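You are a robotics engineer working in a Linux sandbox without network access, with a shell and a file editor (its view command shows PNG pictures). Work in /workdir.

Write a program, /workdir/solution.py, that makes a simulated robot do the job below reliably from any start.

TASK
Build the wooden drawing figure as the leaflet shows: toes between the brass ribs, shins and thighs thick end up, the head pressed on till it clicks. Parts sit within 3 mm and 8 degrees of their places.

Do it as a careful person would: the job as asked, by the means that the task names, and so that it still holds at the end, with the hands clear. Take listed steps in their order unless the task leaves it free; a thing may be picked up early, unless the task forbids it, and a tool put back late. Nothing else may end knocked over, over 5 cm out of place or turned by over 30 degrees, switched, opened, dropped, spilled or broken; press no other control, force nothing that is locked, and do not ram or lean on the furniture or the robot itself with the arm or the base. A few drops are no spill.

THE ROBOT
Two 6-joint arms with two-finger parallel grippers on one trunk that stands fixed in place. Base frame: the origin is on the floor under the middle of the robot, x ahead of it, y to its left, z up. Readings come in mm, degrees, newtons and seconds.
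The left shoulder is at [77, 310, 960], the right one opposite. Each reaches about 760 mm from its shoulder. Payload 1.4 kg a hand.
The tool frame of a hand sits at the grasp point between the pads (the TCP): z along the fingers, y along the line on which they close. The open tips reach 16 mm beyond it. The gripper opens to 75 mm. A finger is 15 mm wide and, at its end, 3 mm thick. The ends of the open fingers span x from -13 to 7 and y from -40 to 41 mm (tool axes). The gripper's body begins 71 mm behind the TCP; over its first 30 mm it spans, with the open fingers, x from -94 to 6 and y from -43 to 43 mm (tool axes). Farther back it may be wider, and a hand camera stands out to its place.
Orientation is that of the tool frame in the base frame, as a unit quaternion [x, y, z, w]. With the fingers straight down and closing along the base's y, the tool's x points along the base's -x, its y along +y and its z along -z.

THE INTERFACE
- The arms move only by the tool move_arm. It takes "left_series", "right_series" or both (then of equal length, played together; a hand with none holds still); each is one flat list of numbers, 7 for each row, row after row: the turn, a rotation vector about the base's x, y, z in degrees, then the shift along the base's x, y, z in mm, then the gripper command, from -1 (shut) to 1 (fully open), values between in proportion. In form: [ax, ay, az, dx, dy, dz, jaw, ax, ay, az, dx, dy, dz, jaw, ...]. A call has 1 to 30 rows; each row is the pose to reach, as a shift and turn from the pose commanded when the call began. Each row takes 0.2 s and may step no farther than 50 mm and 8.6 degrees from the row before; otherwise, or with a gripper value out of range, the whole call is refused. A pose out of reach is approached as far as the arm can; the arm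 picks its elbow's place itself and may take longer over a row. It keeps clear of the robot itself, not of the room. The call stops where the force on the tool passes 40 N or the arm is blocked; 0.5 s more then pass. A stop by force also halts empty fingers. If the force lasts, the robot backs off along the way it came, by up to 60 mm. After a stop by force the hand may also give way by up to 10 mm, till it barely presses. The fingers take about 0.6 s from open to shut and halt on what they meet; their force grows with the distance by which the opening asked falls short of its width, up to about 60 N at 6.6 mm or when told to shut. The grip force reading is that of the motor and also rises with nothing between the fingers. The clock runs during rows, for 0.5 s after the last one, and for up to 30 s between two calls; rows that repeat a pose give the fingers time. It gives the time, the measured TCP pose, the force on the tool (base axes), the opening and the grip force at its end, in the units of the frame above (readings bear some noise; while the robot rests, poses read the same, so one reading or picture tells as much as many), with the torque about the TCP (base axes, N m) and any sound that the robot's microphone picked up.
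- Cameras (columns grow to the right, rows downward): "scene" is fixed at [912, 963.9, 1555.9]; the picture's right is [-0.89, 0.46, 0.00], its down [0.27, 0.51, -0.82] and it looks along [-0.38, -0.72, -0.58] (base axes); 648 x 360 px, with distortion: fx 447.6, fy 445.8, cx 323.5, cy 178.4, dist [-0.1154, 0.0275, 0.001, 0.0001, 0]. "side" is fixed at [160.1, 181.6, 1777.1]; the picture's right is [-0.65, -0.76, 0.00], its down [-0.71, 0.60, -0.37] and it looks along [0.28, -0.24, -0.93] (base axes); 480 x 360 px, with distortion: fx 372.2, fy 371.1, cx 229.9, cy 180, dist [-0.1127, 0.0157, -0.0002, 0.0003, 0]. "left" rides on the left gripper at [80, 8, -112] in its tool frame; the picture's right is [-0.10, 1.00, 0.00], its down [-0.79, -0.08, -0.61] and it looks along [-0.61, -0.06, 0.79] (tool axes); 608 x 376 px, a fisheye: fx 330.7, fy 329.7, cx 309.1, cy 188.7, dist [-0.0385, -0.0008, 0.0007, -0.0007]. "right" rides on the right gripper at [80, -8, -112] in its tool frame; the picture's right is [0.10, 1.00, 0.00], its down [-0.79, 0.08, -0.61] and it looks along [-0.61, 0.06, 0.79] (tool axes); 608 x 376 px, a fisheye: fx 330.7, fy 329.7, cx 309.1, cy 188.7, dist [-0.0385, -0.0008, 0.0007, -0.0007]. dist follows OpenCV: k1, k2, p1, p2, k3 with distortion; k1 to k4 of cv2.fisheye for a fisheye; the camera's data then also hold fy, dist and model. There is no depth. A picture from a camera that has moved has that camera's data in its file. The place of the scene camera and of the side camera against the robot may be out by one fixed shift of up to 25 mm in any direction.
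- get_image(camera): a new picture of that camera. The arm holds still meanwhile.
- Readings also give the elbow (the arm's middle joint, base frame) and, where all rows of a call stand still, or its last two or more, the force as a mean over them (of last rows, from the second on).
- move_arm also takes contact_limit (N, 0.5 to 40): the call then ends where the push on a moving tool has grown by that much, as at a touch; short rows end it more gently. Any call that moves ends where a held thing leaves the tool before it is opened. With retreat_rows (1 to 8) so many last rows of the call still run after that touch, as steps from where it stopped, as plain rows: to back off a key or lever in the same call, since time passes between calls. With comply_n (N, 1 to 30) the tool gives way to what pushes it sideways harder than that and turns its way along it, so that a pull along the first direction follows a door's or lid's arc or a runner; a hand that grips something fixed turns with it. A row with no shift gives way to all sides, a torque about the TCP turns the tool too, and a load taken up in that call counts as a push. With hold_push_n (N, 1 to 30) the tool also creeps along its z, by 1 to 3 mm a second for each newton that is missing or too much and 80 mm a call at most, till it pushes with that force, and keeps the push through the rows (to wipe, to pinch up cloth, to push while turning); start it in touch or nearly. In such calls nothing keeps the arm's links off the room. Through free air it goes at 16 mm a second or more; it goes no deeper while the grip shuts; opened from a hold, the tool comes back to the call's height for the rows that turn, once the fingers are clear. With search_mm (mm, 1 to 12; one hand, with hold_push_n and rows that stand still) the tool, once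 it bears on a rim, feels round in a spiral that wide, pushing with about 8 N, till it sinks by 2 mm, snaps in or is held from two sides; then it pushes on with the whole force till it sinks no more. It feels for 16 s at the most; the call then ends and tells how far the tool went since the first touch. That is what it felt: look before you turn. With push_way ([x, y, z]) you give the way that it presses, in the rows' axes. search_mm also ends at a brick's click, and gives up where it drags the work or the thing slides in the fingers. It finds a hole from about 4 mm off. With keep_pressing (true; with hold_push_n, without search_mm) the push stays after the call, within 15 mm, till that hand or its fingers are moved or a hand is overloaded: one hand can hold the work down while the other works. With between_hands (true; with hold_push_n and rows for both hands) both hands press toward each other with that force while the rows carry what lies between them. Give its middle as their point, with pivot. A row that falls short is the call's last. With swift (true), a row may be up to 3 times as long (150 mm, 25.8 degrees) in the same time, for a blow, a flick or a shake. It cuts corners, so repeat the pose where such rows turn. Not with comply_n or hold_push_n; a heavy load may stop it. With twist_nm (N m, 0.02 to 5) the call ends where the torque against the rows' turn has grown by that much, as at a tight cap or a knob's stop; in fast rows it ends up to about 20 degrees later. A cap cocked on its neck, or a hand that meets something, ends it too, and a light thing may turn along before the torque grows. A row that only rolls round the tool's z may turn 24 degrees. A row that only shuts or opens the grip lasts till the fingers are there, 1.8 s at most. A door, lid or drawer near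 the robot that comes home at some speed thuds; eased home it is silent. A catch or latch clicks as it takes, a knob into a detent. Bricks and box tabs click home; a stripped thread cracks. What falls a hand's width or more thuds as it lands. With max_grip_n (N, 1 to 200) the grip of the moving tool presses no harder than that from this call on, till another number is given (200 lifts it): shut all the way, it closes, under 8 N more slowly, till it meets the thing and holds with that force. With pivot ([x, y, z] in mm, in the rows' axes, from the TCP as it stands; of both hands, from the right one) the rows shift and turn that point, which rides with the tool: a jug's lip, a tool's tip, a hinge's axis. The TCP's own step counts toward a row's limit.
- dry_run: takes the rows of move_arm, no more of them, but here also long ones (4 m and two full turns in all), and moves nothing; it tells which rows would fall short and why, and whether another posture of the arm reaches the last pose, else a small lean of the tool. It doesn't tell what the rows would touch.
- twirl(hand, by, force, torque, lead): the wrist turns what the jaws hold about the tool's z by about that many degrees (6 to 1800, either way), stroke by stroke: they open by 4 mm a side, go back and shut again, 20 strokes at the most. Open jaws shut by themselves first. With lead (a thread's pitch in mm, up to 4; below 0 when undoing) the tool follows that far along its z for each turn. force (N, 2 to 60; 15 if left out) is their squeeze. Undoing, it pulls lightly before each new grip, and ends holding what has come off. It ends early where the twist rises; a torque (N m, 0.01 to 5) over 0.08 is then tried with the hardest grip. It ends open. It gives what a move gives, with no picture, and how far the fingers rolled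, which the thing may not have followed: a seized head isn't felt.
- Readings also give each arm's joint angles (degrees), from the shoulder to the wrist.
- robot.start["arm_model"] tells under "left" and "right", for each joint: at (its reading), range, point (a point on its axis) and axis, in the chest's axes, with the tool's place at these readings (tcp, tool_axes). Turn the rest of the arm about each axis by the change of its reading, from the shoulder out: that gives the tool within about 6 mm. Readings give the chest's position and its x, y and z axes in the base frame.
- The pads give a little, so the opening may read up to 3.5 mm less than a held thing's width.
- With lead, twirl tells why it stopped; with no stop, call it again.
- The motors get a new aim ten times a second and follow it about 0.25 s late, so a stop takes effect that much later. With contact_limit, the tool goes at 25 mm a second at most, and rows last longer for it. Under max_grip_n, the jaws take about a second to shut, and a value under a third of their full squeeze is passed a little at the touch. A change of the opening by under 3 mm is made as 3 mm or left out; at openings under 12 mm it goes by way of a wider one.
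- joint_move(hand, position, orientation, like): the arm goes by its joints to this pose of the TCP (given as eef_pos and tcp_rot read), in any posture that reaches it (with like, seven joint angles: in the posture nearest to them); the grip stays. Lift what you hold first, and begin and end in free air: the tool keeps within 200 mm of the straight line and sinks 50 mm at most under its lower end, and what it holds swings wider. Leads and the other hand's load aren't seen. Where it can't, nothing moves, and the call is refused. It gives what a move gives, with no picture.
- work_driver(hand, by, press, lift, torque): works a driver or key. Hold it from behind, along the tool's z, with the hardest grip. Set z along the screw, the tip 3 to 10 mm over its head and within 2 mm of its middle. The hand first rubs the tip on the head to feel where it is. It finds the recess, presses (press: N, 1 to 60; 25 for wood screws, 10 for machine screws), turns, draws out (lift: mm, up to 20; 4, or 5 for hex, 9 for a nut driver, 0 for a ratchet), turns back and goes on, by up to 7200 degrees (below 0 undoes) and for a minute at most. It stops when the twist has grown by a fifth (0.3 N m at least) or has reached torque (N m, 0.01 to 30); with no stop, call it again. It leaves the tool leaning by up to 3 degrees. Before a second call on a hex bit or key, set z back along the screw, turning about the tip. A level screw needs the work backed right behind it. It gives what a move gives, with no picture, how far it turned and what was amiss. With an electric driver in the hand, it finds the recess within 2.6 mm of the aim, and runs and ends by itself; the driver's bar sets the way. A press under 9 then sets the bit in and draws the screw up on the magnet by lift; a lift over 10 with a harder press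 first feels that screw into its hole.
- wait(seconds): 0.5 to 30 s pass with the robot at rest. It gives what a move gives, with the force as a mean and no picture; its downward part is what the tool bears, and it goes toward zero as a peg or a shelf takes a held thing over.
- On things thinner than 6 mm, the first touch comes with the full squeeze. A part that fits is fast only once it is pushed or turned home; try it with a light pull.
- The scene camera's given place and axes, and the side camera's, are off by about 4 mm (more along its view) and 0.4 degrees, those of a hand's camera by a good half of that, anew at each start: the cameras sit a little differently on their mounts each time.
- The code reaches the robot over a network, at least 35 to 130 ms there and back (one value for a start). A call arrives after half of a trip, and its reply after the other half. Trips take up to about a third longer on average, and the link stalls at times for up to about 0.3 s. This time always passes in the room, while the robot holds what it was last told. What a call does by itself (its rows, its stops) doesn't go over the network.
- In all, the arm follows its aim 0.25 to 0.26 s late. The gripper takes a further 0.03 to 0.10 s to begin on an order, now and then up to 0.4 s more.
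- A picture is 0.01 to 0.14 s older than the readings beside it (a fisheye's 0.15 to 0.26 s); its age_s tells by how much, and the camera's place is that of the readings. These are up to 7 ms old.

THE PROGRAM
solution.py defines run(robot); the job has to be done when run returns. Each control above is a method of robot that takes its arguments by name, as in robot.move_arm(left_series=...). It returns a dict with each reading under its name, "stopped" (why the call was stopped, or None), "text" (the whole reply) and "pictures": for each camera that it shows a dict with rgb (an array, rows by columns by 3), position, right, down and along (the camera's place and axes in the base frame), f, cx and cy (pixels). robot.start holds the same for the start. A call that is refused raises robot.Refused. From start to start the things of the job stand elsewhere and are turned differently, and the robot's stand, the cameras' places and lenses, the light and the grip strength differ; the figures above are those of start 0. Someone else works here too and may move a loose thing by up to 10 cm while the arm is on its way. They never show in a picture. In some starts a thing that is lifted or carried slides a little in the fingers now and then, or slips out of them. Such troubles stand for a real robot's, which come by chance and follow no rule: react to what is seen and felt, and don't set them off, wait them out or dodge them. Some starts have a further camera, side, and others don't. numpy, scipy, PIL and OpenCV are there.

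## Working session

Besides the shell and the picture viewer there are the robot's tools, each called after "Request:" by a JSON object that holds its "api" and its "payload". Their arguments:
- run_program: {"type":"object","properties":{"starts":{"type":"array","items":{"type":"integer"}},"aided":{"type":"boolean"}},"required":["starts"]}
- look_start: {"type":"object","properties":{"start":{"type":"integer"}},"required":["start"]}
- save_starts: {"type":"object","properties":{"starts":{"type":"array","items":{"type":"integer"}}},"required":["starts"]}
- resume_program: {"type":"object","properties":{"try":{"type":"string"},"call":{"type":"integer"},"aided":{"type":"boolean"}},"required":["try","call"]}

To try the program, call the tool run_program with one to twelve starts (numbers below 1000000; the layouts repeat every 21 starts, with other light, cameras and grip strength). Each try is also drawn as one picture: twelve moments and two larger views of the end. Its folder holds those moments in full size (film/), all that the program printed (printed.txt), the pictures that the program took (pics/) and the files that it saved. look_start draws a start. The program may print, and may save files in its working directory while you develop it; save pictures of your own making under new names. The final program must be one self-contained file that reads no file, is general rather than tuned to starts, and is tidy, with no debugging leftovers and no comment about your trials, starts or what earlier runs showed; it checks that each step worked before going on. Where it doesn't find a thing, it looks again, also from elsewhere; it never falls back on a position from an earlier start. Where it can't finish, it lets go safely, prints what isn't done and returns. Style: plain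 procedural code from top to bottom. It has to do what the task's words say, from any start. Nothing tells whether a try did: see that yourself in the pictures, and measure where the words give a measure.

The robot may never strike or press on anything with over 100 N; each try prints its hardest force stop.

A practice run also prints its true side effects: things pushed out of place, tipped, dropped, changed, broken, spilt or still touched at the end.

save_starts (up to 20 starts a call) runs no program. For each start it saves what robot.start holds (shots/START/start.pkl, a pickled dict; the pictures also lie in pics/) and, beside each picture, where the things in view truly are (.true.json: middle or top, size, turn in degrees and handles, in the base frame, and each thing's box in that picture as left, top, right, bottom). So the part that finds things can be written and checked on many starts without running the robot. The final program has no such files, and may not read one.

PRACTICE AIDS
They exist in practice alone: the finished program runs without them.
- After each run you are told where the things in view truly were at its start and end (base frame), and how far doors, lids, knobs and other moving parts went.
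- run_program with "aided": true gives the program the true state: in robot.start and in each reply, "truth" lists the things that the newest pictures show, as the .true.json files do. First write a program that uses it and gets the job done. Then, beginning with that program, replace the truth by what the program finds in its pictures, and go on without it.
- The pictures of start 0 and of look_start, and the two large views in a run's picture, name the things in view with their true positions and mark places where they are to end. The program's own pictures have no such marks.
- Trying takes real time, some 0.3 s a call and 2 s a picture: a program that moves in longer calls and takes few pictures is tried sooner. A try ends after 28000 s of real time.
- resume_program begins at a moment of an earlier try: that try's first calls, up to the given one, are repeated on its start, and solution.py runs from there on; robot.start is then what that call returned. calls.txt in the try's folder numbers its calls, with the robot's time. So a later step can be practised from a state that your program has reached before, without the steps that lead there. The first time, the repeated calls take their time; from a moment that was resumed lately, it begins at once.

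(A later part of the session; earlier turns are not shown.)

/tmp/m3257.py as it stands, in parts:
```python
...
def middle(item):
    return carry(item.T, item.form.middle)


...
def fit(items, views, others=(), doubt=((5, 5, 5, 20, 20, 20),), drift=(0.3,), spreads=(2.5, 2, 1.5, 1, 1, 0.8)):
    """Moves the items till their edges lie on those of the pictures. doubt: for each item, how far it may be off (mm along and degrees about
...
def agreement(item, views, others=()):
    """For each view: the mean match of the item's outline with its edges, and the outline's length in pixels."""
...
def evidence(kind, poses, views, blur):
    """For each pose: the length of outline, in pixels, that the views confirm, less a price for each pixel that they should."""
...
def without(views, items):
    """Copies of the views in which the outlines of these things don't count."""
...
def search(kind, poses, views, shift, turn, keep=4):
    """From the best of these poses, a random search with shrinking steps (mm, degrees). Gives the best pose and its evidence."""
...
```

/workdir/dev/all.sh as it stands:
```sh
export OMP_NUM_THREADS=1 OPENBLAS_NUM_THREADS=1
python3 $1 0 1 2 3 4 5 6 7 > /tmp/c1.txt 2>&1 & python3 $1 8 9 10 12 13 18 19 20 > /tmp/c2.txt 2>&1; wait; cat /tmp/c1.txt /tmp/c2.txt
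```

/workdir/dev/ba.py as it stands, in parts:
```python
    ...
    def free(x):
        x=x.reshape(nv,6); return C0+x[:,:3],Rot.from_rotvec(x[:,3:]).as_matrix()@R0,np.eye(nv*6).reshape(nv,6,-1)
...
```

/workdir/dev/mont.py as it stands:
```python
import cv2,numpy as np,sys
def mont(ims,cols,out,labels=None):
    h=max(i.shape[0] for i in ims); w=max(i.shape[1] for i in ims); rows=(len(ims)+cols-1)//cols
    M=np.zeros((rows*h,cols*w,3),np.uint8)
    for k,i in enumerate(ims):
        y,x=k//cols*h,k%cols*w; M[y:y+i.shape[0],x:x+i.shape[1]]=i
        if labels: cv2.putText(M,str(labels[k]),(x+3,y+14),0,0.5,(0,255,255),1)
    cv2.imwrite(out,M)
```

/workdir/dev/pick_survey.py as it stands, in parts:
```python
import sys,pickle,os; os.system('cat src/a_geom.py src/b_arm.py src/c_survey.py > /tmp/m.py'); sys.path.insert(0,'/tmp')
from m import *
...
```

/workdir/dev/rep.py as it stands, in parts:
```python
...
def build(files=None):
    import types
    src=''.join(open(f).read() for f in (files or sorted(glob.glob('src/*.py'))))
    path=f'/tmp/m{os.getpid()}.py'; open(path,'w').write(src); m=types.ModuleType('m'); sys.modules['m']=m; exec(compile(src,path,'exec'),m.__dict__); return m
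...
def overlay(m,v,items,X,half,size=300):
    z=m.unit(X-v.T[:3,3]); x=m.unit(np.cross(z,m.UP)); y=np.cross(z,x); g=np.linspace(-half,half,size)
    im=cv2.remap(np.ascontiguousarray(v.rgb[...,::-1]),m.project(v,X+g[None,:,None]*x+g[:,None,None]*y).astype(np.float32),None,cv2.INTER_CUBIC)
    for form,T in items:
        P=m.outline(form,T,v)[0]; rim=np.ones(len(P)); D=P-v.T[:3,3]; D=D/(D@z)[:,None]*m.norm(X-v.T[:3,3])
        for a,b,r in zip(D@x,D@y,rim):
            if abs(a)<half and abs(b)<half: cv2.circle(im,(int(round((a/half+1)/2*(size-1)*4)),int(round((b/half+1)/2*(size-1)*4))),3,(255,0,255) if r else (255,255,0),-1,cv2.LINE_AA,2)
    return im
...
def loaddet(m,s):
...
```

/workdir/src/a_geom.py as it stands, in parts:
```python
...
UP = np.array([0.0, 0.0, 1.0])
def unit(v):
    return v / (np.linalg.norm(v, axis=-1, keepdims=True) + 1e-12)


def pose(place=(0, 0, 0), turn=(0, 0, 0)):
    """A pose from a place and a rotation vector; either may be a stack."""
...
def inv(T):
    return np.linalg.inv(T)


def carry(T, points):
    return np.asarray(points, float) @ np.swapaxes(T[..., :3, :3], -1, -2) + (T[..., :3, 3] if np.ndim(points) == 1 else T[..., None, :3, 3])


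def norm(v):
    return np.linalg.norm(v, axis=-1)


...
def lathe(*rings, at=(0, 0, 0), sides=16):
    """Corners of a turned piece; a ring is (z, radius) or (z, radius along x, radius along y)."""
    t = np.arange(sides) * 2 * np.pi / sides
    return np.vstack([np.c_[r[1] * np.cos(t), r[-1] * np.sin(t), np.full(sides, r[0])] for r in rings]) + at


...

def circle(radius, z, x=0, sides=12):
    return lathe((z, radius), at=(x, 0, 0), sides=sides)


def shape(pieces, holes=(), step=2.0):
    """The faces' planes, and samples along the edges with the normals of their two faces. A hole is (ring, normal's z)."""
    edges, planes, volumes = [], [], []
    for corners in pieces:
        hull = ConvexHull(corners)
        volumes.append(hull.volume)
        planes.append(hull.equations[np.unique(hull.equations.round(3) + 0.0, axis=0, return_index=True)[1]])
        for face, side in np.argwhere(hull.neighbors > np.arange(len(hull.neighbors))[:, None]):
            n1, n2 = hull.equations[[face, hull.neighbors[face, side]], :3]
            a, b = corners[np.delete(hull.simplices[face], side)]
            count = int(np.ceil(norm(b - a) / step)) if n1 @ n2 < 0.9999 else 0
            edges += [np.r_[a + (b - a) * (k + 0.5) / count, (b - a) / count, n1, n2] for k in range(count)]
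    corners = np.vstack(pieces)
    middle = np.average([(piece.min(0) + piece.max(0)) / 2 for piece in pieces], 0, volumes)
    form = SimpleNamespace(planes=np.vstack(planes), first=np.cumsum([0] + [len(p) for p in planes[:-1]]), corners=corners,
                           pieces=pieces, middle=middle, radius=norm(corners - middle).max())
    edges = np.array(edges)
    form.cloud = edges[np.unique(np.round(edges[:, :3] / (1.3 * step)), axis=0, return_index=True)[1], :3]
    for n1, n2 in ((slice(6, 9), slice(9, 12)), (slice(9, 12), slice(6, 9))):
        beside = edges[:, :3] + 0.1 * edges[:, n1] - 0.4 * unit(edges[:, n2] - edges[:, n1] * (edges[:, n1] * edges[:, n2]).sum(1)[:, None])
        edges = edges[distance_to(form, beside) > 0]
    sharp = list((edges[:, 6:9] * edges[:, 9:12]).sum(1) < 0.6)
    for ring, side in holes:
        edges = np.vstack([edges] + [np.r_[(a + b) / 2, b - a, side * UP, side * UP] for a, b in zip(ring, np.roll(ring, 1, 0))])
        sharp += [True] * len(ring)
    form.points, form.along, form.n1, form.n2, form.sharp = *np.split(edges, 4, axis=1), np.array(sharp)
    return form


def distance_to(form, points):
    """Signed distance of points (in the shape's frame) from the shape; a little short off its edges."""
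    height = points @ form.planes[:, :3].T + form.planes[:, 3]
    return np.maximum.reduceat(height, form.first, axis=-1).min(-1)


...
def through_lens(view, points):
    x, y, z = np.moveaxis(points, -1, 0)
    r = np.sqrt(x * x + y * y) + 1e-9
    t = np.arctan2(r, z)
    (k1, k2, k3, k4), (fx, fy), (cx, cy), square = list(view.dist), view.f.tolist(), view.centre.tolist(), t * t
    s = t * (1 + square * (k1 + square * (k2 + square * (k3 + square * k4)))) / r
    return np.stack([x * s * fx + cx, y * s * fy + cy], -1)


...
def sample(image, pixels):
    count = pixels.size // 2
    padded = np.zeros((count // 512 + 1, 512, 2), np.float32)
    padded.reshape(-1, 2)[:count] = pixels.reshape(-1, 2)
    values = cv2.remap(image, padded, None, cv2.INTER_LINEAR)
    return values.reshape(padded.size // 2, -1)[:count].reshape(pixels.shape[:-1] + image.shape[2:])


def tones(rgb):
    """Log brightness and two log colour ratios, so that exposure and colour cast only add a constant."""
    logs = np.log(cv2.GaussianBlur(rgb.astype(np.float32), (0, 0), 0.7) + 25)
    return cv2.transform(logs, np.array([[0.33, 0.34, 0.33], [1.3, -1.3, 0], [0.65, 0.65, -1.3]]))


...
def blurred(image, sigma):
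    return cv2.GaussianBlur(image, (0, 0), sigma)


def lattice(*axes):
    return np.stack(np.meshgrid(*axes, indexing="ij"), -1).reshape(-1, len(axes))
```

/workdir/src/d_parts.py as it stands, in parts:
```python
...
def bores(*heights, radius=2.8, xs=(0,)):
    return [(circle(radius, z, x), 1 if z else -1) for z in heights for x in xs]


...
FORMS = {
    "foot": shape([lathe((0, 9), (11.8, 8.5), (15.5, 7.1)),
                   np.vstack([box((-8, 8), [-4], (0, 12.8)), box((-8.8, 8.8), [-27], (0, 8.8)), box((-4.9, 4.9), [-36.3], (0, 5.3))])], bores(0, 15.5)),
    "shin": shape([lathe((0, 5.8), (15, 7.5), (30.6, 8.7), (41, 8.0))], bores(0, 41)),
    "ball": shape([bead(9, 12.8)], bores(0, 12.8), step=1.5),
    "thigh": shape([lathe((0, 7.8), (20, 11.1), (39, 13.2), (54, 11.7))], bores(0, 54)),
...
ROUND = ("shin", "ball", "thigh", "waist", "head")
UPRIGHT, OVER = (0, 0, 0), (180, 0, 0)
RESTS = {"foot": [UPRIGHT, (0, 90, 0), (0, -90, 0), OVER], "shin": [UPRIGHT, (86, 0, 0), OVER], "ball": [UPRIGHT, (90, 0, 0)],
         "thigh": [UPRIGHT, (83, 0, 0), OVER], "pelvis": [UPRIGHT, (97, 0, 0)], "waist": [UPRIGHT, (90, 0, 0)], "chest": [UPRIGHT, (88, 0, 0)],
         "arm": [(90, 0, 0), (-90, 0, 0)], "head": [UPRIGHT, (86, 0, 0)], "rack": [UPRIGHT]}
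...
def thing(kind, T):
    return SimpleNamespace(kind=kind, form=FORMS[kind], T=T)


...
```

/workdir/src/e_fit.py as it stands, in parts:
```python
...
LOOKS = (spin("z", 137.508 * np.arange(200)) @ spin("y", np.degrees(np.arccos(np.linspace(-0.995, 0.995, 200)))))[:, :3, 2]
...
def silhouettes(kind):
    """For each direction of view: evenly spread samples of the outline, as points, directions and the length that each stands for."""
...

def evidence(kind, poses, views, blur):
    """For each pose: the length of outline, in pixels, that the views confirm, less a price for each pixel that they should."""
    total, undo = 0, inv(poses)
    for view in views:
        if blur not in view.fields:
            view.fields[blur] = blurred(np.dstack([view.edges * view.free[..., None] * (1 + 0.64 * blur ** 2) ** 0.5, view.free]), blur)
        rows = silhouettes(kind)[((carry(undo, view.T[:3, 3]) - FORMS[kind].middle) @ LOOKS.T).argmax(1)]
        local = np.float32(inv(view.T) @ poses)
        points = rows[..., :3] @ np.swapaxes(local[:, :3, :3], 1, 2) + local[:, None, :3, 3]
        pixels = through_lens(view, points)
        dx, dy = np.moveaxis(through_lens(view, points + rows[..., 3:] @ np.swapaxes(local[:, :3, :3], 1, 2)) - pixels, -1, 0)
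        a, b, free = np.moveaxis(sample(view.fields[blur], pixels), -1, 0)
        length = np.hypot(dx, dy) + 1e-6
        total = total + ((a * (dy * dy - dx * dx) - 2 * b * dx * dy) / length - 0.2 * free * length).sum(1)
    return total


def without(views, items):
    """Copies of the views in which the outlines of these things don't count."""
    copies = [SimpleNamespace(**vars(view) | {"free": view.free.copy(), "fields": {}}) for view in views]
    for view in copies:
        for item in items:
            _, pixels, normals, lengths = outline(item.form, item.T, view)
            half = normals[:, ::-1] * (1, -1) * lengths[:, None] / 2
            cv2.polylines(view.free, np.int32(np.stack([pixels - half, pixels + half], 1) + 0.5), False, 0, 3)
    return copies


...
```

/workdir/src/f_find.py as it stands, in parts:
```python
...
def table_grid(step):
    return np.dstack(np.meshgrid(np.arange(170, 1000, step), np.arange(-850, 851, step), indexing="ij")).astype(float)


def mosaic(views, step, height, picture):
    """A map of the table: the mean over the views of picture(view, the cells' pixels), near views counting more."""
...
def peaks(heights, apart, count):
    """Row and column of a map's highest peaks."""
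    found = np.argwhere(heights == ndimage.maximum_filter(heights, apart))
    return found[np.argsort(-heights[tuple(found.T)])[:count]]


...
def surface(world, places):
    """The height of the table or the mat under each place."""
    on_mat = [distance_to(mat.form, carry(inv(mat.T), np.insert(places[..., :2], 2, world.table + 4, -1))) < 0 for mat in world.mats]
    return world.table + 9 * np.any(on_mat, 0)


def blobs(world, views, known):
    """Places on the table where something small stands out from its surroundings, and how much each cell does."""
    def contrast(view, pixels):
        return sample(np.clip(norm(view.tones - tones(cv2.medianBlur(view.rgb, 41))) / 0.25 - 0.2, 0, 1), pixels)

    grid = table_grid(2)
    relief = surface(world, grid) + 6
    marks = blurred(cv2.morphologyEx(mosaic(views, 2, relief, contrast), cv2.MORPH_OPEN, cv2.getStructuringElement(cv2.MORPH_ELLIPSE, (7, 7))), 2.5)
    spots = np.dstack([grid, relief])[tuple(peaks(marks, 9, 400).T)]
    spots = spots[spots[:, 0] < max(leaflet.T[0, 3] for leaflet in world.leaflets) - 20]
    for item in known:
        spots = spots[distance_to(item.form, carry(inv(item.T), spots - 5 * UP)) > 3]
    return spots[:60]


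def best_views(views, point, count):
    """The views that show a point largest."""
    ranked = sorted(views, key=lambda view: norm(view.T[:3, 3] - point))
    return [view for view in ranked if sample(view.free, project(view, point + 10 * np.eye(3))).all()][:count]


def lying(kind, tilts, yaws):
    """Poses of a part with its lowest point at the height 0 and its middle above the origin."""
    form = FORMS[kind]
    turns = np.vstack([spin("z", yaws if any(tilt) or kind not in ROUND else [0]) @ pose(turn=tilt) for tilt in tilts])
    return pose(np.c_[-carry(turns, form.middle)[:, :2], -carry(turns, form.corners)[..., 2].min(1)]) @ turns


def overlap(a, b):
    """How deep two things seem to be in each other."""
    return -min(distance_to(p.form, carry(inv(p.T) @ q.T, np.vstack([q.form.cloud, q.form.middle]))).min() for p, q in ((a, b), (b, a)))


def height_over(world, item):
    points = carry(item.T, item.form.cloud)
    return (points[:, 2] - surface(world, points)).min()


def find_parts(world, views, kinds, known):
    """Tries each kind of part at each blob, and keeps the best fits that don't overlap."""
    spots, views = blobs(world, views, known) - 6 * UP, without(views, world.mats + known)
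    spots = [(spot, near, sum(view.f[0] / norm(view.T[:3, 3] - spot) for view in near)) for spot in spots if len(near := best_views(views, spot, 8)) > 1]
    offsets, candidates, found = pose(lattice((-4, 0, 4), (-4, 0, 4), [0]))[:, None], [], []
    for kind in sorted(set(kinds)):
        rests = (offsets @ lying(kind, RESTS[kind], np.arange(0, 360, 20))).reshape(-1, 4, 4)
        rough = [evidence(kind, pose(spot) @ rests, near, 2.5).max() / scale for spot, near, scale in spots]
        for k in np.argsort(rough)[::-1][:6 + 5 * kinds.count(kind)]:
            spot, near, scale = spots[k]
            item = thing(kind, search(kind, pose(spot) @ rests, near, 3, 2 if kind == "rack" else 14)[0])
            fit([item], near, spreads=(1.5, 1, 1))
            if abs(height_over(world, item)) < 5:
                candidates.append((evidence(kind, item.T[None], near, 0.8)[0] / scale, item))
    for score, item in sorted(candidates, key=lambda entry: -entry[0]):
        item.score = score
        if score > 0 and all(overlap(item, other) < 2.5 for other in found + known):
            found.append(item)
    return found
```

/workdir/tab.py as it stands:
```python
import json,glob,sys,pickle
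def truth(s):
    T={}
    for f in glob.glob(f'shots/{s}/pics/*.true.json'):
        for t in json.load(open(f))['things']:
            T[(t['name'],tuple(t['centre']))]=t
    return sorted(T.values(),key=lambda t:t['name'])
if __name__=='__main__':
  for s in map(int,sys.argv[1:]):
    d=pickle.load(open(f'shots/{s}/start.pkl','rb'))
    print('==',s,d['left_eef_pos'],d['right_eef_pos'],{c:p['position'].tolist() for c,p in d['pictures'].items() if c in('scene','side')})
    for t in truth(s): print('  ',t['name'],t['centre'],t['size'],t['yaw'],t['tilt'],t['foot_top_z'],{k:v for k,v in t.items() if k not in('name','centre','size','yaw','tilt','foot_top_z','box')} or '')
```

View /tmp/a.png

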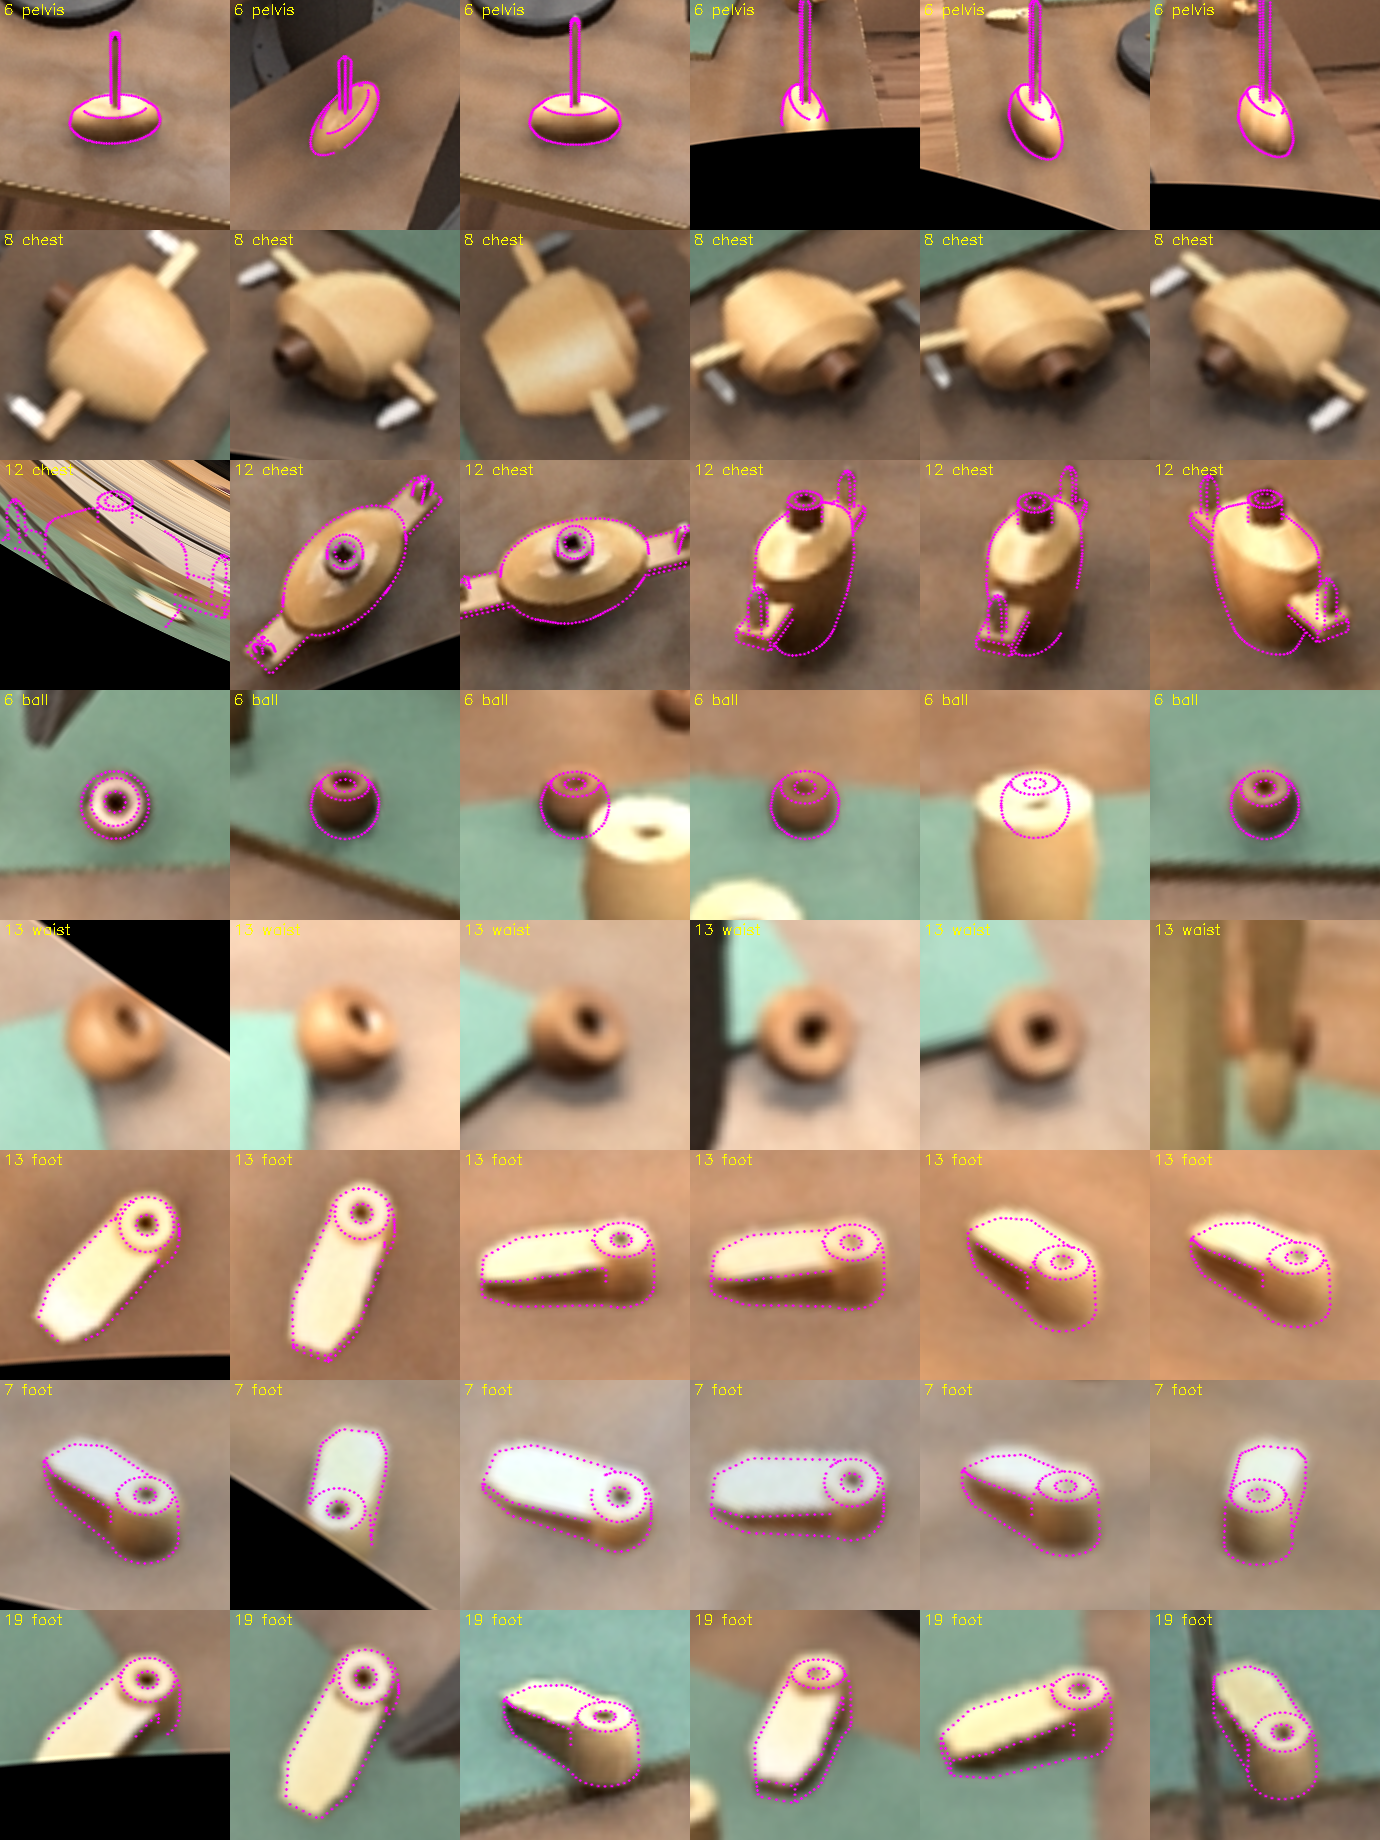

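```bash
cd /workdir && python3 - <<'E'
s=open('src/a_geom.py').read()
s=s.replace("    t = np.arctan2(r, z)\n    (k1","    t = np.minimum(np.arctan2(r, z), 1.5)\n    (k1")
s=s.replace(".sum(1) < 0.6)",".sum(1) < 0.8)")
open('src/a_geom.py','w').write(s)
s=open('src/d_parts.py').read()
s=s.replace('(0, -90, 0), OVER]','(0, -90, 0), (30, 0, 0), (-30, 0, 0)]')
s=s.replace('"waist": [UPRIGHT, (90, 0, 0)]','"waist": [UPRIGHT, (45, 0, 0), (90, 0, 0)]')
open('src/d_parts.py','w').write(s)
s=open('src/f_find.py').read()
a=s.index('def blobs('); b=s.index('def best_views(')
s=s[:a]+'''def standing_out(world, views):
    """A map, 2 mm a cell, of where something small differs from its surroundings."""
    def contrast(view, pixels):
        return sample(np.clip(norm(view.tones - tones(cv2.medianBlur(view.rgb, 51))) / 0.25 - 0.2, 0, 1), pixels)

    grid = table_grid(2)
    marks = mosaic(views, 2, surface(world, grid) + 6, contrast)[..., 0]
    for item in world.leaflets + [world.stand]:
        marks[distance_to(item.form, (grid - item.T[:2, 3]) @ item.T[:2, :3] * (1, 1, 0) + UP) < 2] = 0
    return cv2.morphologyEx(marks, cv2.MORPH_OPEN, cv2.getStructuringElement(cv2.MORPH_ELLIPSE, (7, 7)))


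def blobs(world, marks, size):
    spots = table_grid(2)[tuple(peaks(blurred(marks, size / 2) - 0.6 * blurred(marks, 1.5 * size), 7, 300).T)]
    spots = spots[spots[:, 0] < max(leaflet.T[0, 3] for leaflet in world.leaflets)][:50]
    return np.c_[spots, surface(world, spots)]


'''+s[b:]
a=s.index('def find_parts(')
s=s[:a]+'''def find_parts(world, views, kinds, known):
    """Tries each kind of part at each blob, and keeps the best fits that don't overlap."""
    marks, views = standing_out(world, views), without(views, world.mats + known)
    candidates, found = [], []
    for kind in sorted(set(kinds)):
        size = 5 if kind in ROUND + ("rack",) else 10
        spots = [(spot, near, sum(view.f[0] / norm(view.T[:3, 3] - spot) for view in near))
                 for spot in blobs(world, marks, size) if len(near := best_views(views, spot, 8)) > 1]
        rests = (pose(lattice((-1, 0, 1), (-1, 0, 1), [0]) * (2 + size / 3))[:, None] @ lying(kind, RESTS[kind], np.arange(0, 360, 18))).reshape(-1, 4, 4)
        rough = [evidence(kind, pose(spot) @ rests, near, 2.5).max() / scale for spot, near, scale in spots]
        for k in np.argsort(rough)[::-1][:6 + 5 * kinds.count(kind)]:
            spot, near, scale = spots[k]
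            item = thing(kind, search(kind, pose(spot) @ rests, near, 3, 2 if kind == "rack" else 12, keep=6)[0])
            fit([item], near, spreads=(1.5, 1, 1))
            if abs(height_over(world, item)) < 5:
                candidates.append((evidence(kind, item.T[None], near, 0.8)[0] / scale, item))
    for score, item in sorted(candidates, key=lambda entry: -entry[0]):
        item.score = score
        if score > 0 and all(overlap(item, other) < 2.5 for other in found + known):
            found.append(item)
    return found
'''
open('src/f_find.py','w').write(s)
E
sh dev/all.sh dev/det1.py | sed 's/stand.*MISSED/MISSED/'
```

```text
start 0 t 6 16 MISSED [] 
    rack131(T0) pelvis88 chest57 thigh56 thigh53 foot43 head37(T82) foot34(T8/33) shin32 shin32 ball22 ball13 !!foot9([163. 700.]) waist9 ball9 !!foot6([322. 764.]) ball3 !!foot0([ 590. -712.]) !!ball0([ 636. -257.])
start 1 t 6 16 MISSED [] 
    rack148(T0) pelvis80 thigh56 thigh52 chest48 foot36 head34(T86) shin34 foot31 shin27 ball10 ball10 ball9(T6/100) !!pelvis8([ 632. -405.]) ball6 waist4(T13/29) !!shin1([617. 554.])
start 2 t 6 15 MISSED [] 
    rack148(T0) chest74 pelvis70 thigh60 foot49 thigh48 head43(T87) shin36 waist35(T3/180) shin34 foot29 !!pelvis23([ 365. -703.]) ball21 ball9 ball7 ball7 !!pelvis7([ 750. -562.]) !!waist7([629.  72.])
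start 3 t 6 15 MISSED [] 
    rack139(T0) pelvis82 chest67 thigh58 thigh52 foot45 waist42 shin37 foot33 shin32 ball10 ball9 ball7 ball6 !!pelvis6([180. 852.]) !!pelvis4([ 643. -464.]) !!thigh3([ 323. -657.]) !!foot3([ 327. -353.]) !!thigh3([317. 610.])
start 4 t 6 14 MISSED [] 
    rack128(T0) chest91 pelvis69 thigh58 thigh58 shin38 head36(T2) foot33 shin31 waist28 ball23 foot20 !!pelvis19([ 637. -506.]) ball14 ball9 ball9(T20/122) !!shin5([ 309. -720.])
start 5 t 6 15 MISSED [] 
    rack156(T0) chest85 pelvis60 thigh60 thigh47 foot45 foot43 shin42 head37(T1) waist35 shin34 ball22 ball20 !!foot11([ 576. -202.]) ball10 ball9 head4(T11) !!foot1([ 571. -703.]) !!shin1([642. -10.])
start 6 t 6 15 MISSED [] 
    rack144(T0) pelvis77 chest62 thigh60 thigh54 waist46 foot42 shin38 foot36 shin32 head30(T85) ball22 ball21(T54/0) ball10 ball10 !!foot9([159. 679.]) !!shin5([649. 346.]) !!ball0([ 633. -488.])
start 7 t 6 15 MISSED [] 
    rack161(T0) pelvis83 chest76 thigh55 thigh53 shin39 foot35 head33(T2) shin33 waist30 foot28 ball19 !!pelvis16([ 712. -412.]) ball12 ball12 ball11 !!foot11([195. 850.]) !!foot6([182. 706.]) !!foot1([321. 376.])
start 8 t 6 16 MISSED [] 
    rack190(T1) pelvis81 chest65 thigh62 thigh60 waist47 head40(T88) shin38 shin36 foot35 foot21(T12/43) ball11 !!foot9([168. 683.]) ball8 ball7 !!foot7([321. 747.]) ball7
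start 9 t 6 16 MISSED [('ball', [539.0, 178.0])] 
    rack104(T0) pelvis86 thigh61 thigh53 chest47 foot41 waist40 shin35 shin35 head33(T91) foot30 ball10 ball9 ball9 !!waist7([ 522. -369.]) !!foot7([298. 768.]) !!thigh4([ 653. -548.]) !!thigh2([ 306. -715.])
start 10 t 6 15 MISSED [] 
    rack170(T0) pelvis95 chest64 thigh59 thigh49 foot35 shin33 foot33 shin30 head29(T89) waist24(T16/99) ball22 !!pelvis9([ 702. -515.]) ball7 ball6(T10/0) ball5(T83/0) !!thigh4([ 526. -707.])
start 12 t 6 16 MISSED [('ball', [407.0, 178.0])] 
    rack161(T0) pelvis81 chest58 thigh56 thigh54 foot40 waist38 shin38 foot38 head36(T2) shin34 ball12 ball8 !!foot8([166. 719.]) ball8 !!shin1(pelvis)
start 13 t 6 16 MISSED [('ball', [649.0, 191.0])] 
    rack154(T0) pelvis75 chest69 thigh52 thigh49 foot48 foot38 head38(T87) shin32 shin31 !!pelvis24([364. 664.]) waist21 ball19(T11/0) !!pelvis16([469. 697.]) ball8 ball6 !!pelvis5([726. 699.]) !!shin4([530. 707.]) !!foot2([ 328. -388.])
start 18 t 6 15 MISSED [] 
    rack135(T0) pelvis66 chest52 thigh51 thigh34 shin31 shin31 head17(T79) waist14(T14/0) ball14(T84/0) foot12 foot11 ball8 ball6 ball6 !!ball2([320. 675.]) !!shin0([726. 805.])
start 19 t 6 15 MISSED [] 
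    rack177(T0) pelvis81 thigh58 chest54 shin41 foot39 thigh36 shin36 foot30 head28(T78) waist22 !!pelvis20([165. 606.]) ball15(T13/0) ball9 ball8 ball7(T70/0) !!waist5([ 678. -202.])
start 20 t 6 14 MISSED [] 
    rack147(T0) pelvis88 thigh65 thigh53 waist46 chest43 shin43 shin35 foot27 !!foot24([181. 731.]) foot19 !!pelvis18([150. 589.]) ball11 ball10 ball7 ball7 !!foot3([319. 790.]) !!shin1(chest) !!pelvis1([493. 665.])
```

```bash
cd /workdir && cat > /tmp/v.py <<'E'
import sys; sys.path.insert(0,'/workdir/dev')
from rep import *
m=build(); ims=[]; lab=[]
for s,k,xy in ((9,'ball',(539,178)),(12,'ball',(407,178)),(13,'ball',(649,191)),(18,'foot',(426,578)),(1,'waist',None),(10,'waist',None),(0,'ball',(608,188)),(0,'waist',None)):
    arms,views,w,C,TT=loaddet(m,s); x=min([x for x in TT if x.kind==k],key=lambda x:m.norm(x.c0[:2]-xy) if xy else 0)
    sp=m.blobs(w,m.standing_out(w,views),5 if k!='foot' else 10); d=m.norm((sp-m.middle(x))[:,:2]); near=m.best_views(views,sp[d.argmin()],8)
    it=min(C,key=lambda c:m.norm(m.middle(c)-m.middle(x))); it=it if m.norm(m.middle(it)-m.middle(x))<15 else x
    print(s,k,'spot rank',d.argmin(),'dist',d.min().round(),'ev',m.evidence(k,it.T[None],near,.8)/sum(330/m.norm(v.T[:3,3]-x.c) for v in near),m.agreement(it,near)[:,0],[int(m.norm(v.T[:3,3]-x.c)) for v in near])
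    for j,v in enumerate(near):
        ims.append(overlay(m,v,[(it.form,it.T)] if j%2 else [],m.middle(x),30,200)); lab.append(f'{s} {k}')
mont(ims,8,'/tmp/a.png',lab)
E
python3 /tmp/v.py
```

```text
9 ball spot rank 16 dist 2.0 ev [6.38] [0.47 0.55 0.16 0.46 0.4  0.42 0.4  0.36] [396, 395, 448, 459, 475, 491, 517, 516]
12 ball spot rank 6 dist 1.0 ev [10.36] [0.49 0.48 0.43 0.46 0.36 0.35 0.44 0.43] [380, 419, 447, 447, 460, 463, 478, 522]
13 ball spot rank 18 dist 4.0 ev [3.04] [0.43 0.42 0.43 0.36 0.28 0.29 0.34 0.37] [402, 423, 462, 507, 516, 531, 559, 591]
18 foot spot rank 11 dist 8.0 ev [14.36] [0.53 0.45 0.45 0.45 0.46 0.43 0.44 0.27] [420, 570, 575, 767, 786, 820, 829, 902]
1 waist spot rank 10 dist 4.0 ev [6.42] [0.19 0.5  0.36 0.38 0.36 0.2  0.35 0.34] [382, 392, 438, 492, 547, 553, 554, 581]
10 waist spot rank 3 dist 3.0 ev [22.63] [0.51 0.54 0.42 0.4  0.44 0.49 0.43 0.23] [384, 417, 418, 432, 446, 460, 473, 549]
0 ball spot rank 15 dist 1.0 ev [6.55] [0.48 0.45 0.38 0.32 0.32 0.34 0.29 0.39] [384, 419, 438, 497, 497, 515, 531, 541]
0 waist spot rank 18 dist 4.0 ev [10.35] [0.38 0.35 0.07 0.5  0.48 0.43 0.44 0.44] [440, 488, 494, 524, 575, 580, 606, 615]
```

View /tmp/a.png

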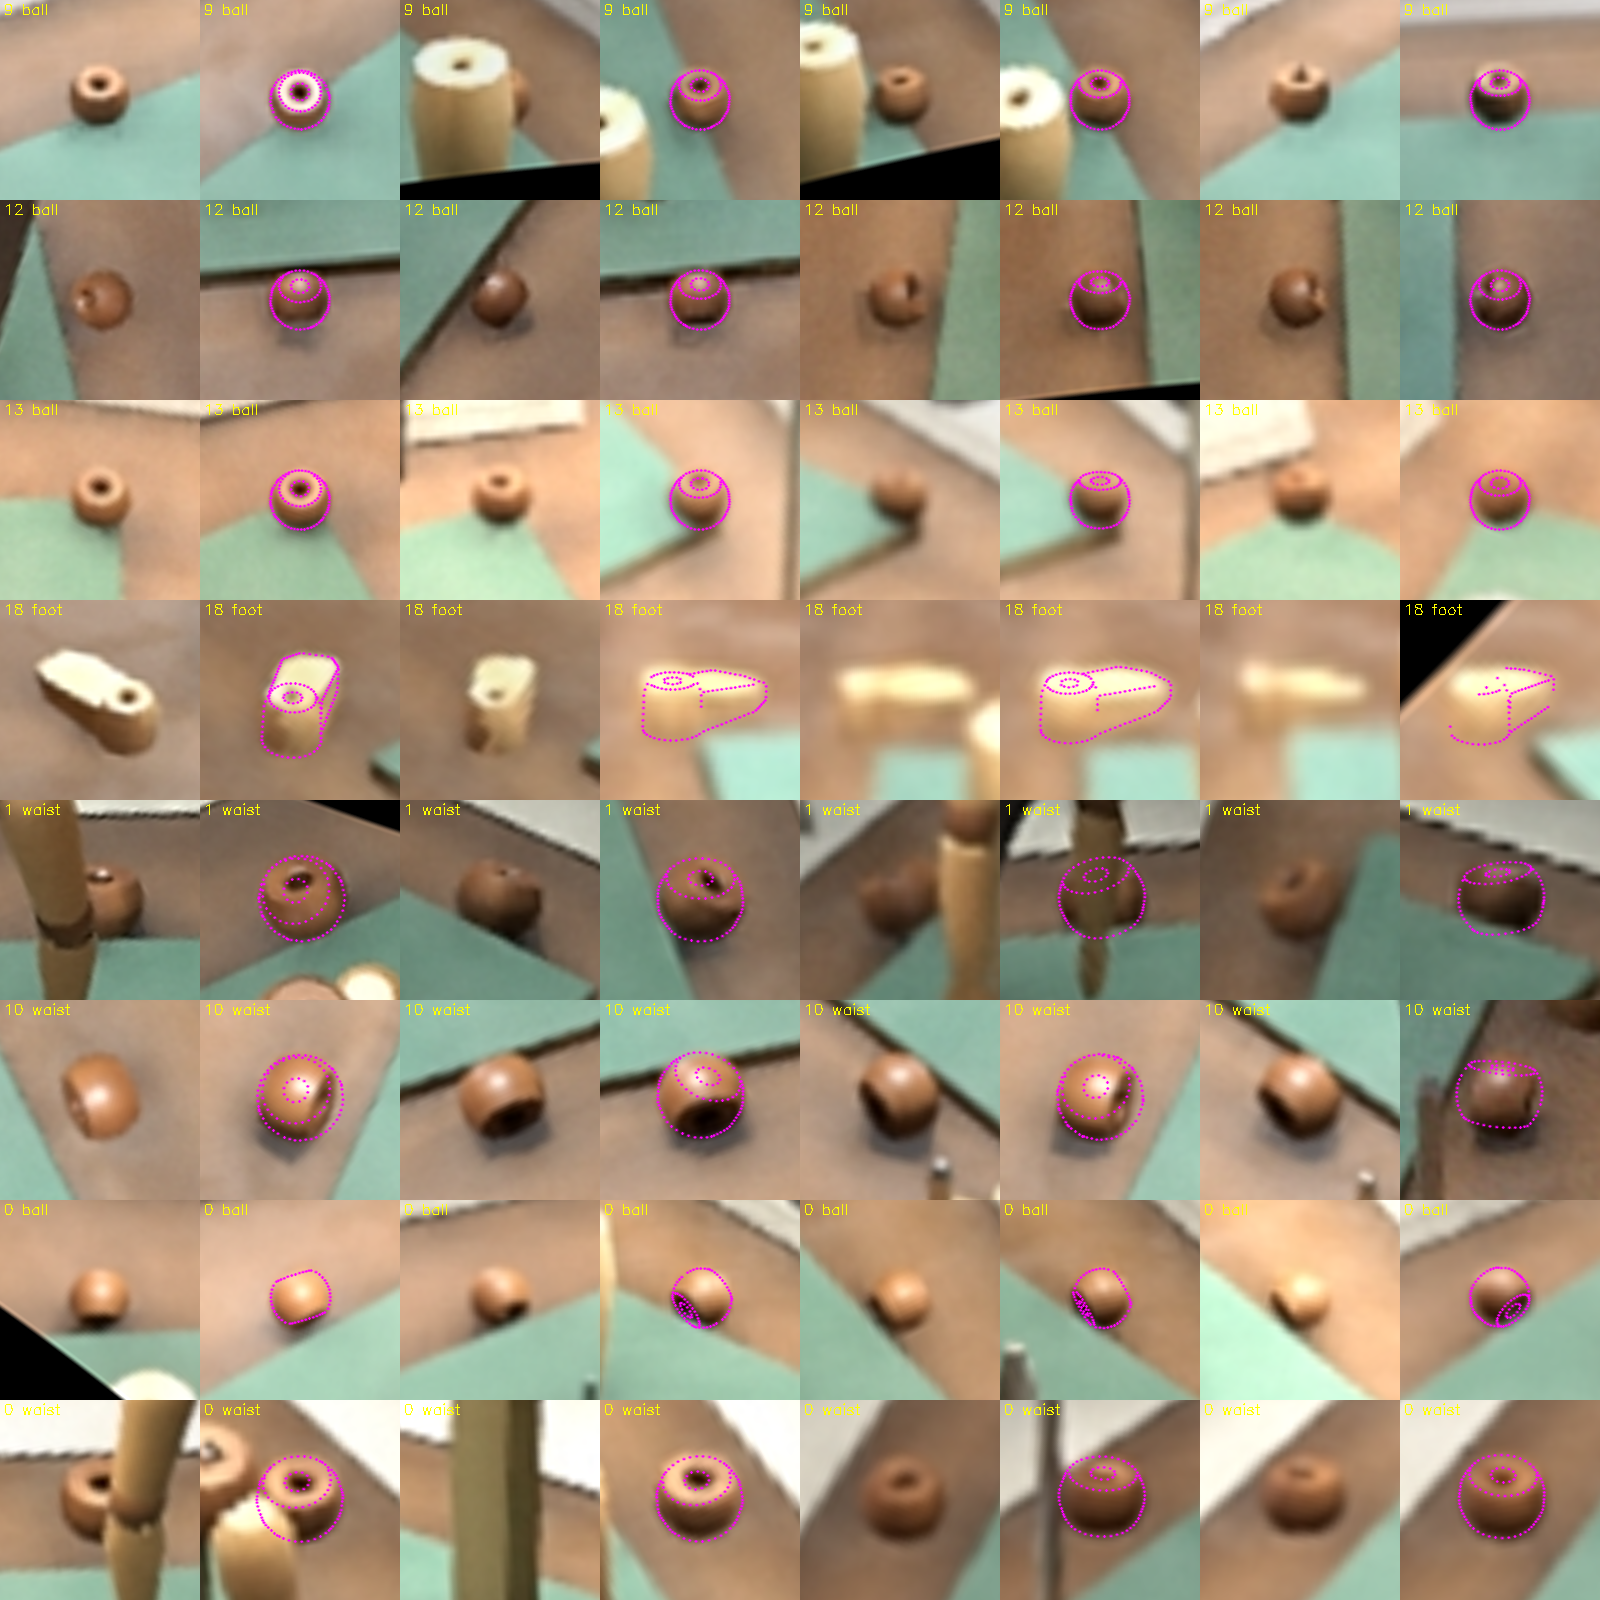

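```bash
cd /workdir && python3 - <<'E'
s=open('src/a_geom.py').read()
s=s.replace('''def circle(radius, z, x=0, sides=12):
    return lathe((z, radius), at=(x, 0, 0), sides=sides)


''','')
s=s.replace("A hole is (ring, normal's z).","A hole is (x, z, radius).")
s=s.replace('''    for ring, side in holes:
''','''    for x, z, radius in holes:
        ring, side = lathe((z, radius), at=(x, 0, 0), sides=12), 1 if z else -1
''')
s=s.replace("pieces=pieces, middle","pieces=pieces, holes=holes, middle")
open('src/a_geom.py','w').write(s)
s=open('src/d_parts.py').read()
s=s.replace("return [(circle(radius, z, x), 1 if z else -1) for z in heights for x in xs]","return [(x, z, radius) for z in heights for x in xs]")
open('src/d_parts.py','w').write(s)
s=open('src/e_fit.py').read()
a=s.index('def evidence('); b=s.index('def without(')
s=s[:a]+'''def clues(view, blur):
    """For each pixel: its edge, whether it counts, and how much darker it is than its surroundings."""
    if blur not in view.fields:
        dark = np.clip((blurred(view.tones[..., 0], 5) - view.tones[..., 0]) / 0.15, -1, 1)
        view.fields[blur] = blurred(np.dstack([view.edges * (1 + 0.64 * blur ** 2) ** 0.5, np.ones_like(dark), dark]) * view.free[..., None], blur)
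    return view.fields[blur]


def evidence(kind, poses, views, blur):
    """For each pose: the length of outline, in pixels, that the views confirm, less a price for each pixel that they should. Dark bores add to it."""
    total, form, undo = 0, FORMS[kind], inv(poses)
    for view in views:
        eyes, local = carry(undo, view.T[:3, 3]), np.float32(inv(view.T) @ poses)
        rows = silhouettes(kind)[((eyes - form.middle) @ LOOKS.T).argmax(1)]
        points = rows[..., :3] @ np.swapaxes(local[:, :3, :3], 1, 2) + local[:, None, :3, 3]
        pixels = through_lens(view, points)
        dx, dy = np.moveaxis(through_lens(view, points + rows[..., 3:] @ np.swapaxes(local[:, :3, :3], 1, 2)) - pixels, -1, 0)
        a, b, counts, _ = np.moveaxis(sample(clues(view, blur), pixels), -1, 0)
        length = np.hypot(dx, dy) + 1e-6
        total = total + ((a * (dy * dy - dx * dx) - 2 * b * dx * dy) / length - 0.2 * counts * length).sum(1)
        for x, z, radius in form.holes:
            facing = np.maximum(unit(eyes - (x, 0, z))[:, 2] * (1 if z else -1) - 0.2, 0)
            total += 5 * radius * view.f[0] / norm(eyes) * facing * sample(clues(view, blur), through_lens(view, carry(local, (x, 0, z))))[:, 3]
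    return total


'''+s[b:]
open('src/e_fit.py','w').write(s)
s=open('src/f_find.py').read()
s=s.replace('''def height_over(world, item):
    points = carry(item.T, item.form.cloud)
    return (points[:, 2] - surface(world, points)).min()
''','''def lowest(item):
    return carry(item.T, item.form.corners)[:, 2].min()
''').replace("if abs(height_over(world, item)) < 5:","if -5 < lowest(item) - world.table < 14:")
s=s.replace("(spot, near, sum(view.f[0]","(spot, near, 3 + sum(view.f[0]").replace("spot, 8)) > 1]","spot, 8)) > 3]")
open('src/f_find.py','w').write(s)
E
sh dev/all.sh dev/det1.py | sed 's/stand.*MISSED/MISSED/'
```

```text
start 0 t 7 19 MISSED [('foot', [474.0, 65.0])] 
    rack84(T0) pelvis58 chest42 thigh39 thigh36 foot29 shin21 ball19 shin18 ball11 waist9 ball6(T88/0) !!foot4([ 338. -706.]) !!foot3([322. 764.]) ball3 !!foot1([420. 556.]) !!shin1([ 337. -725.]) !!foot1([ 730. -708.]) !!shin0([ 632. -341.])
start 1 t 7 19 MISSED [] 
    rack97(T0) pelvis53 thigh40 thigh37 chest35 head23(T86) foot22 shin22 shin19 ball10 foot9(T77/28) ball6(T87/0) waist5(T77/29) ball5(T90/0) ball5(T63/100) !!pelvis4([ 632. -405.])
start 2 t 6 19 MISSED [] 
    rack97(T0) chest52 pelvis45 thigh42 thigh34 foot32 waist30(T3/180) shin25 shin22 foot20 ball17 !!pelvis11([ 365. -705.]) ball10 ball9 ball6(T87/0) !!pelvis3([ 750. -562.])
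start 3 t 5 15 MISSED [] 
    rack93(T0) pelvis54 chest47 thigh39 thigh36 waist34 foot30 shin26 shin23 foot20 !!pelvis8([ 603. -411.]) ball6(T89/0) ball6(T88/0) ball5(T86/0) ball5(T88/0) !!pelvis2([ 643. -464.]) !!thigh2([ 323. -657.]) !!foot1([ 328. -354.])
start 4 t 5 18 MISSED [('foot', [452.0, 33.0])] 
    rack84(T0) chest66 pelvis45 thigh41 thigh41 shin27 foot24 waist23 head23(T2) shin21 ball19 ball11 !!pelvis10([ 637. -506.]) ball7(T87/0) ball6(T61/122) !!thigh2([ 302. -713.]) !!foot2([305. 758.]) !!foot1([ 501. -711.]) !!shin0([ 360. -408.])
start 5 t 5 15 MISSED [] 
    rack100(T0) chest60 thigh41 pelvis39 thigh33 foot32 foot30 shin30 waist30 head24(T1) shin24 ball18 ball16 !!pelvis10([ 690. -513.]) ball10 ball8(T90/0) !!foot4([329. 762.]) !!foot1([ 571. -703.]) !!thigh0([ 563. -340.])
start 6 t 6 18 MISSED [] 
    rack94(T0) pelvis51 chest47 thigh41 thigh40 waist38 foot28 shin25 foot25 shin22 head21(T85) ball16(T12/0) ball14 ball8 ball7 !!foot5([643. 357.]) !!pelvis3([ 661. -509.]) !!foot3([159. 683.]) !!foot3([325. 753.])
start 7 t 7 18 MISSED [] 
    rack101(T0) chest55 pelvis54 thigh38 thigh37 shin27 waist26 foot23 head22(T2) shin22 foot16 ball15 ball11 ball10 !!pelvis8([ 744. -467.]) !!pelvis7([ 711. -411.]) ball6(T82/0) !!shin4(chest) !!shin1([ 623. -296.])
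start 8 t 7 20 MISSED [('foot', [387.0, 260.0])] 
    rack121(T1) pelvis53 chest45 thigh44 thigh43 waist34 shin25 foot24 head24(T88) shin24 !!shin8(foot) ball6(T89/0) ball6(T82/0) ball5(T84/0) ball5(T87/0) rack4(T1) !!foot2([324. 746.])
start 9 t 6 19 MISSED [('ball', [539.0, 178.0]), ('foot', [497.0, 47.0])] 
    rack68(T0) pelvis56 thigh43 thigh37 chest33 waist31 shin24 shin22 head22(T91) foot21 !!pelvis18([ 645. -512.]) !!shin12(foot) ball9 ball8 ball6(T89/0) !!foot3([297. 767.]) !!thigh1([ 310. -716.]) !!ball1(chest)
start 10 t 6 19 MISSED [] 
    rack110(T0) pelvis64 chest43 thigh41 thigh33 foot25 foot22 shin21 shin20 head19(T88) ball19 waist17(T79/99) ball8 ball6(T85/0) ball5(T82/0) !!pelvis5([ 702. -515.]) !!shin1([ 530. -703.])
start 12 t 5 15 MISSED [('ball', [407.0, 178.0])] 
    rack99(T0) pelvis53 thigh38 chest37 thigh36 waist30 foot27 foot26 shin26 head23(T2) shin23 ball12 !!pelvis11([ 732. -463.]) ball9 ball5(T85/0) !!thigh2([ 633. -322.]) !!foot1([169. 715.]) !!shin0(pelvis)
start 13 t 5 19 MISSED [('ball', [436.0, 251.0]), ('ball', [649.0, 191.0])] 
    rack100(T0) chest52 pelvis51 thigh33 thigh32 foot32 head26(T87) foot24 shin21 shin21 !!pelvis16([ 747. -363.]) waist16 !!pelvis15([366. 666.]) !!pelvis8([469. 697.]) ball7(T86/0) !!foot7(ball) ball5(T79/0) !!pelvis3([726. 699.]) !!foot1([ 424. -562.])
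start 18 t 5 15 MISSED [('foot', [426.0, 578.0])] 
    rack91(T0) pelvis43 chest39 thigh34 thigh23 shin22 shin21 waist14 head14(T79) ball10(T89/0) ball9 foot6 ball5(T89/0) ball5(T83/0) !!shin3(foot) !!shin1([318. 709.]) !!foot1([176. 653.]) !!shin1([611. -88.]) !!foot1([608. 803.])
start 19 t 6 19 MISSED [] 
    rack116(T0) pelvis52 chest40 thigh39 foot27 shin27 shin23 thigh23 foot19 head19(T80) !!pelvis18([ 741. -362.]) waist16 ball11(T13/0) ball8 !!pelvis7([165. 606.]) ball6(T86/0) ball5 !!foot4([338. 809.]) !!shin1([317. 634.])
start 20 t 6 17 MISSED [] 
    rack96(T0) pelvis58 thigh43 thigh36 waist34 chest31 shin29 shin21 foot16 !!pelvis10([ 698. -418.]) foot9 ball9 ball7(T85/0) ball7(T87/0) ball6(T86/0) !!shin4(chest) !!foot2([ 340. -610.]) !!foot1([318. 790.]) !!pelvis1([493. 665.])
```

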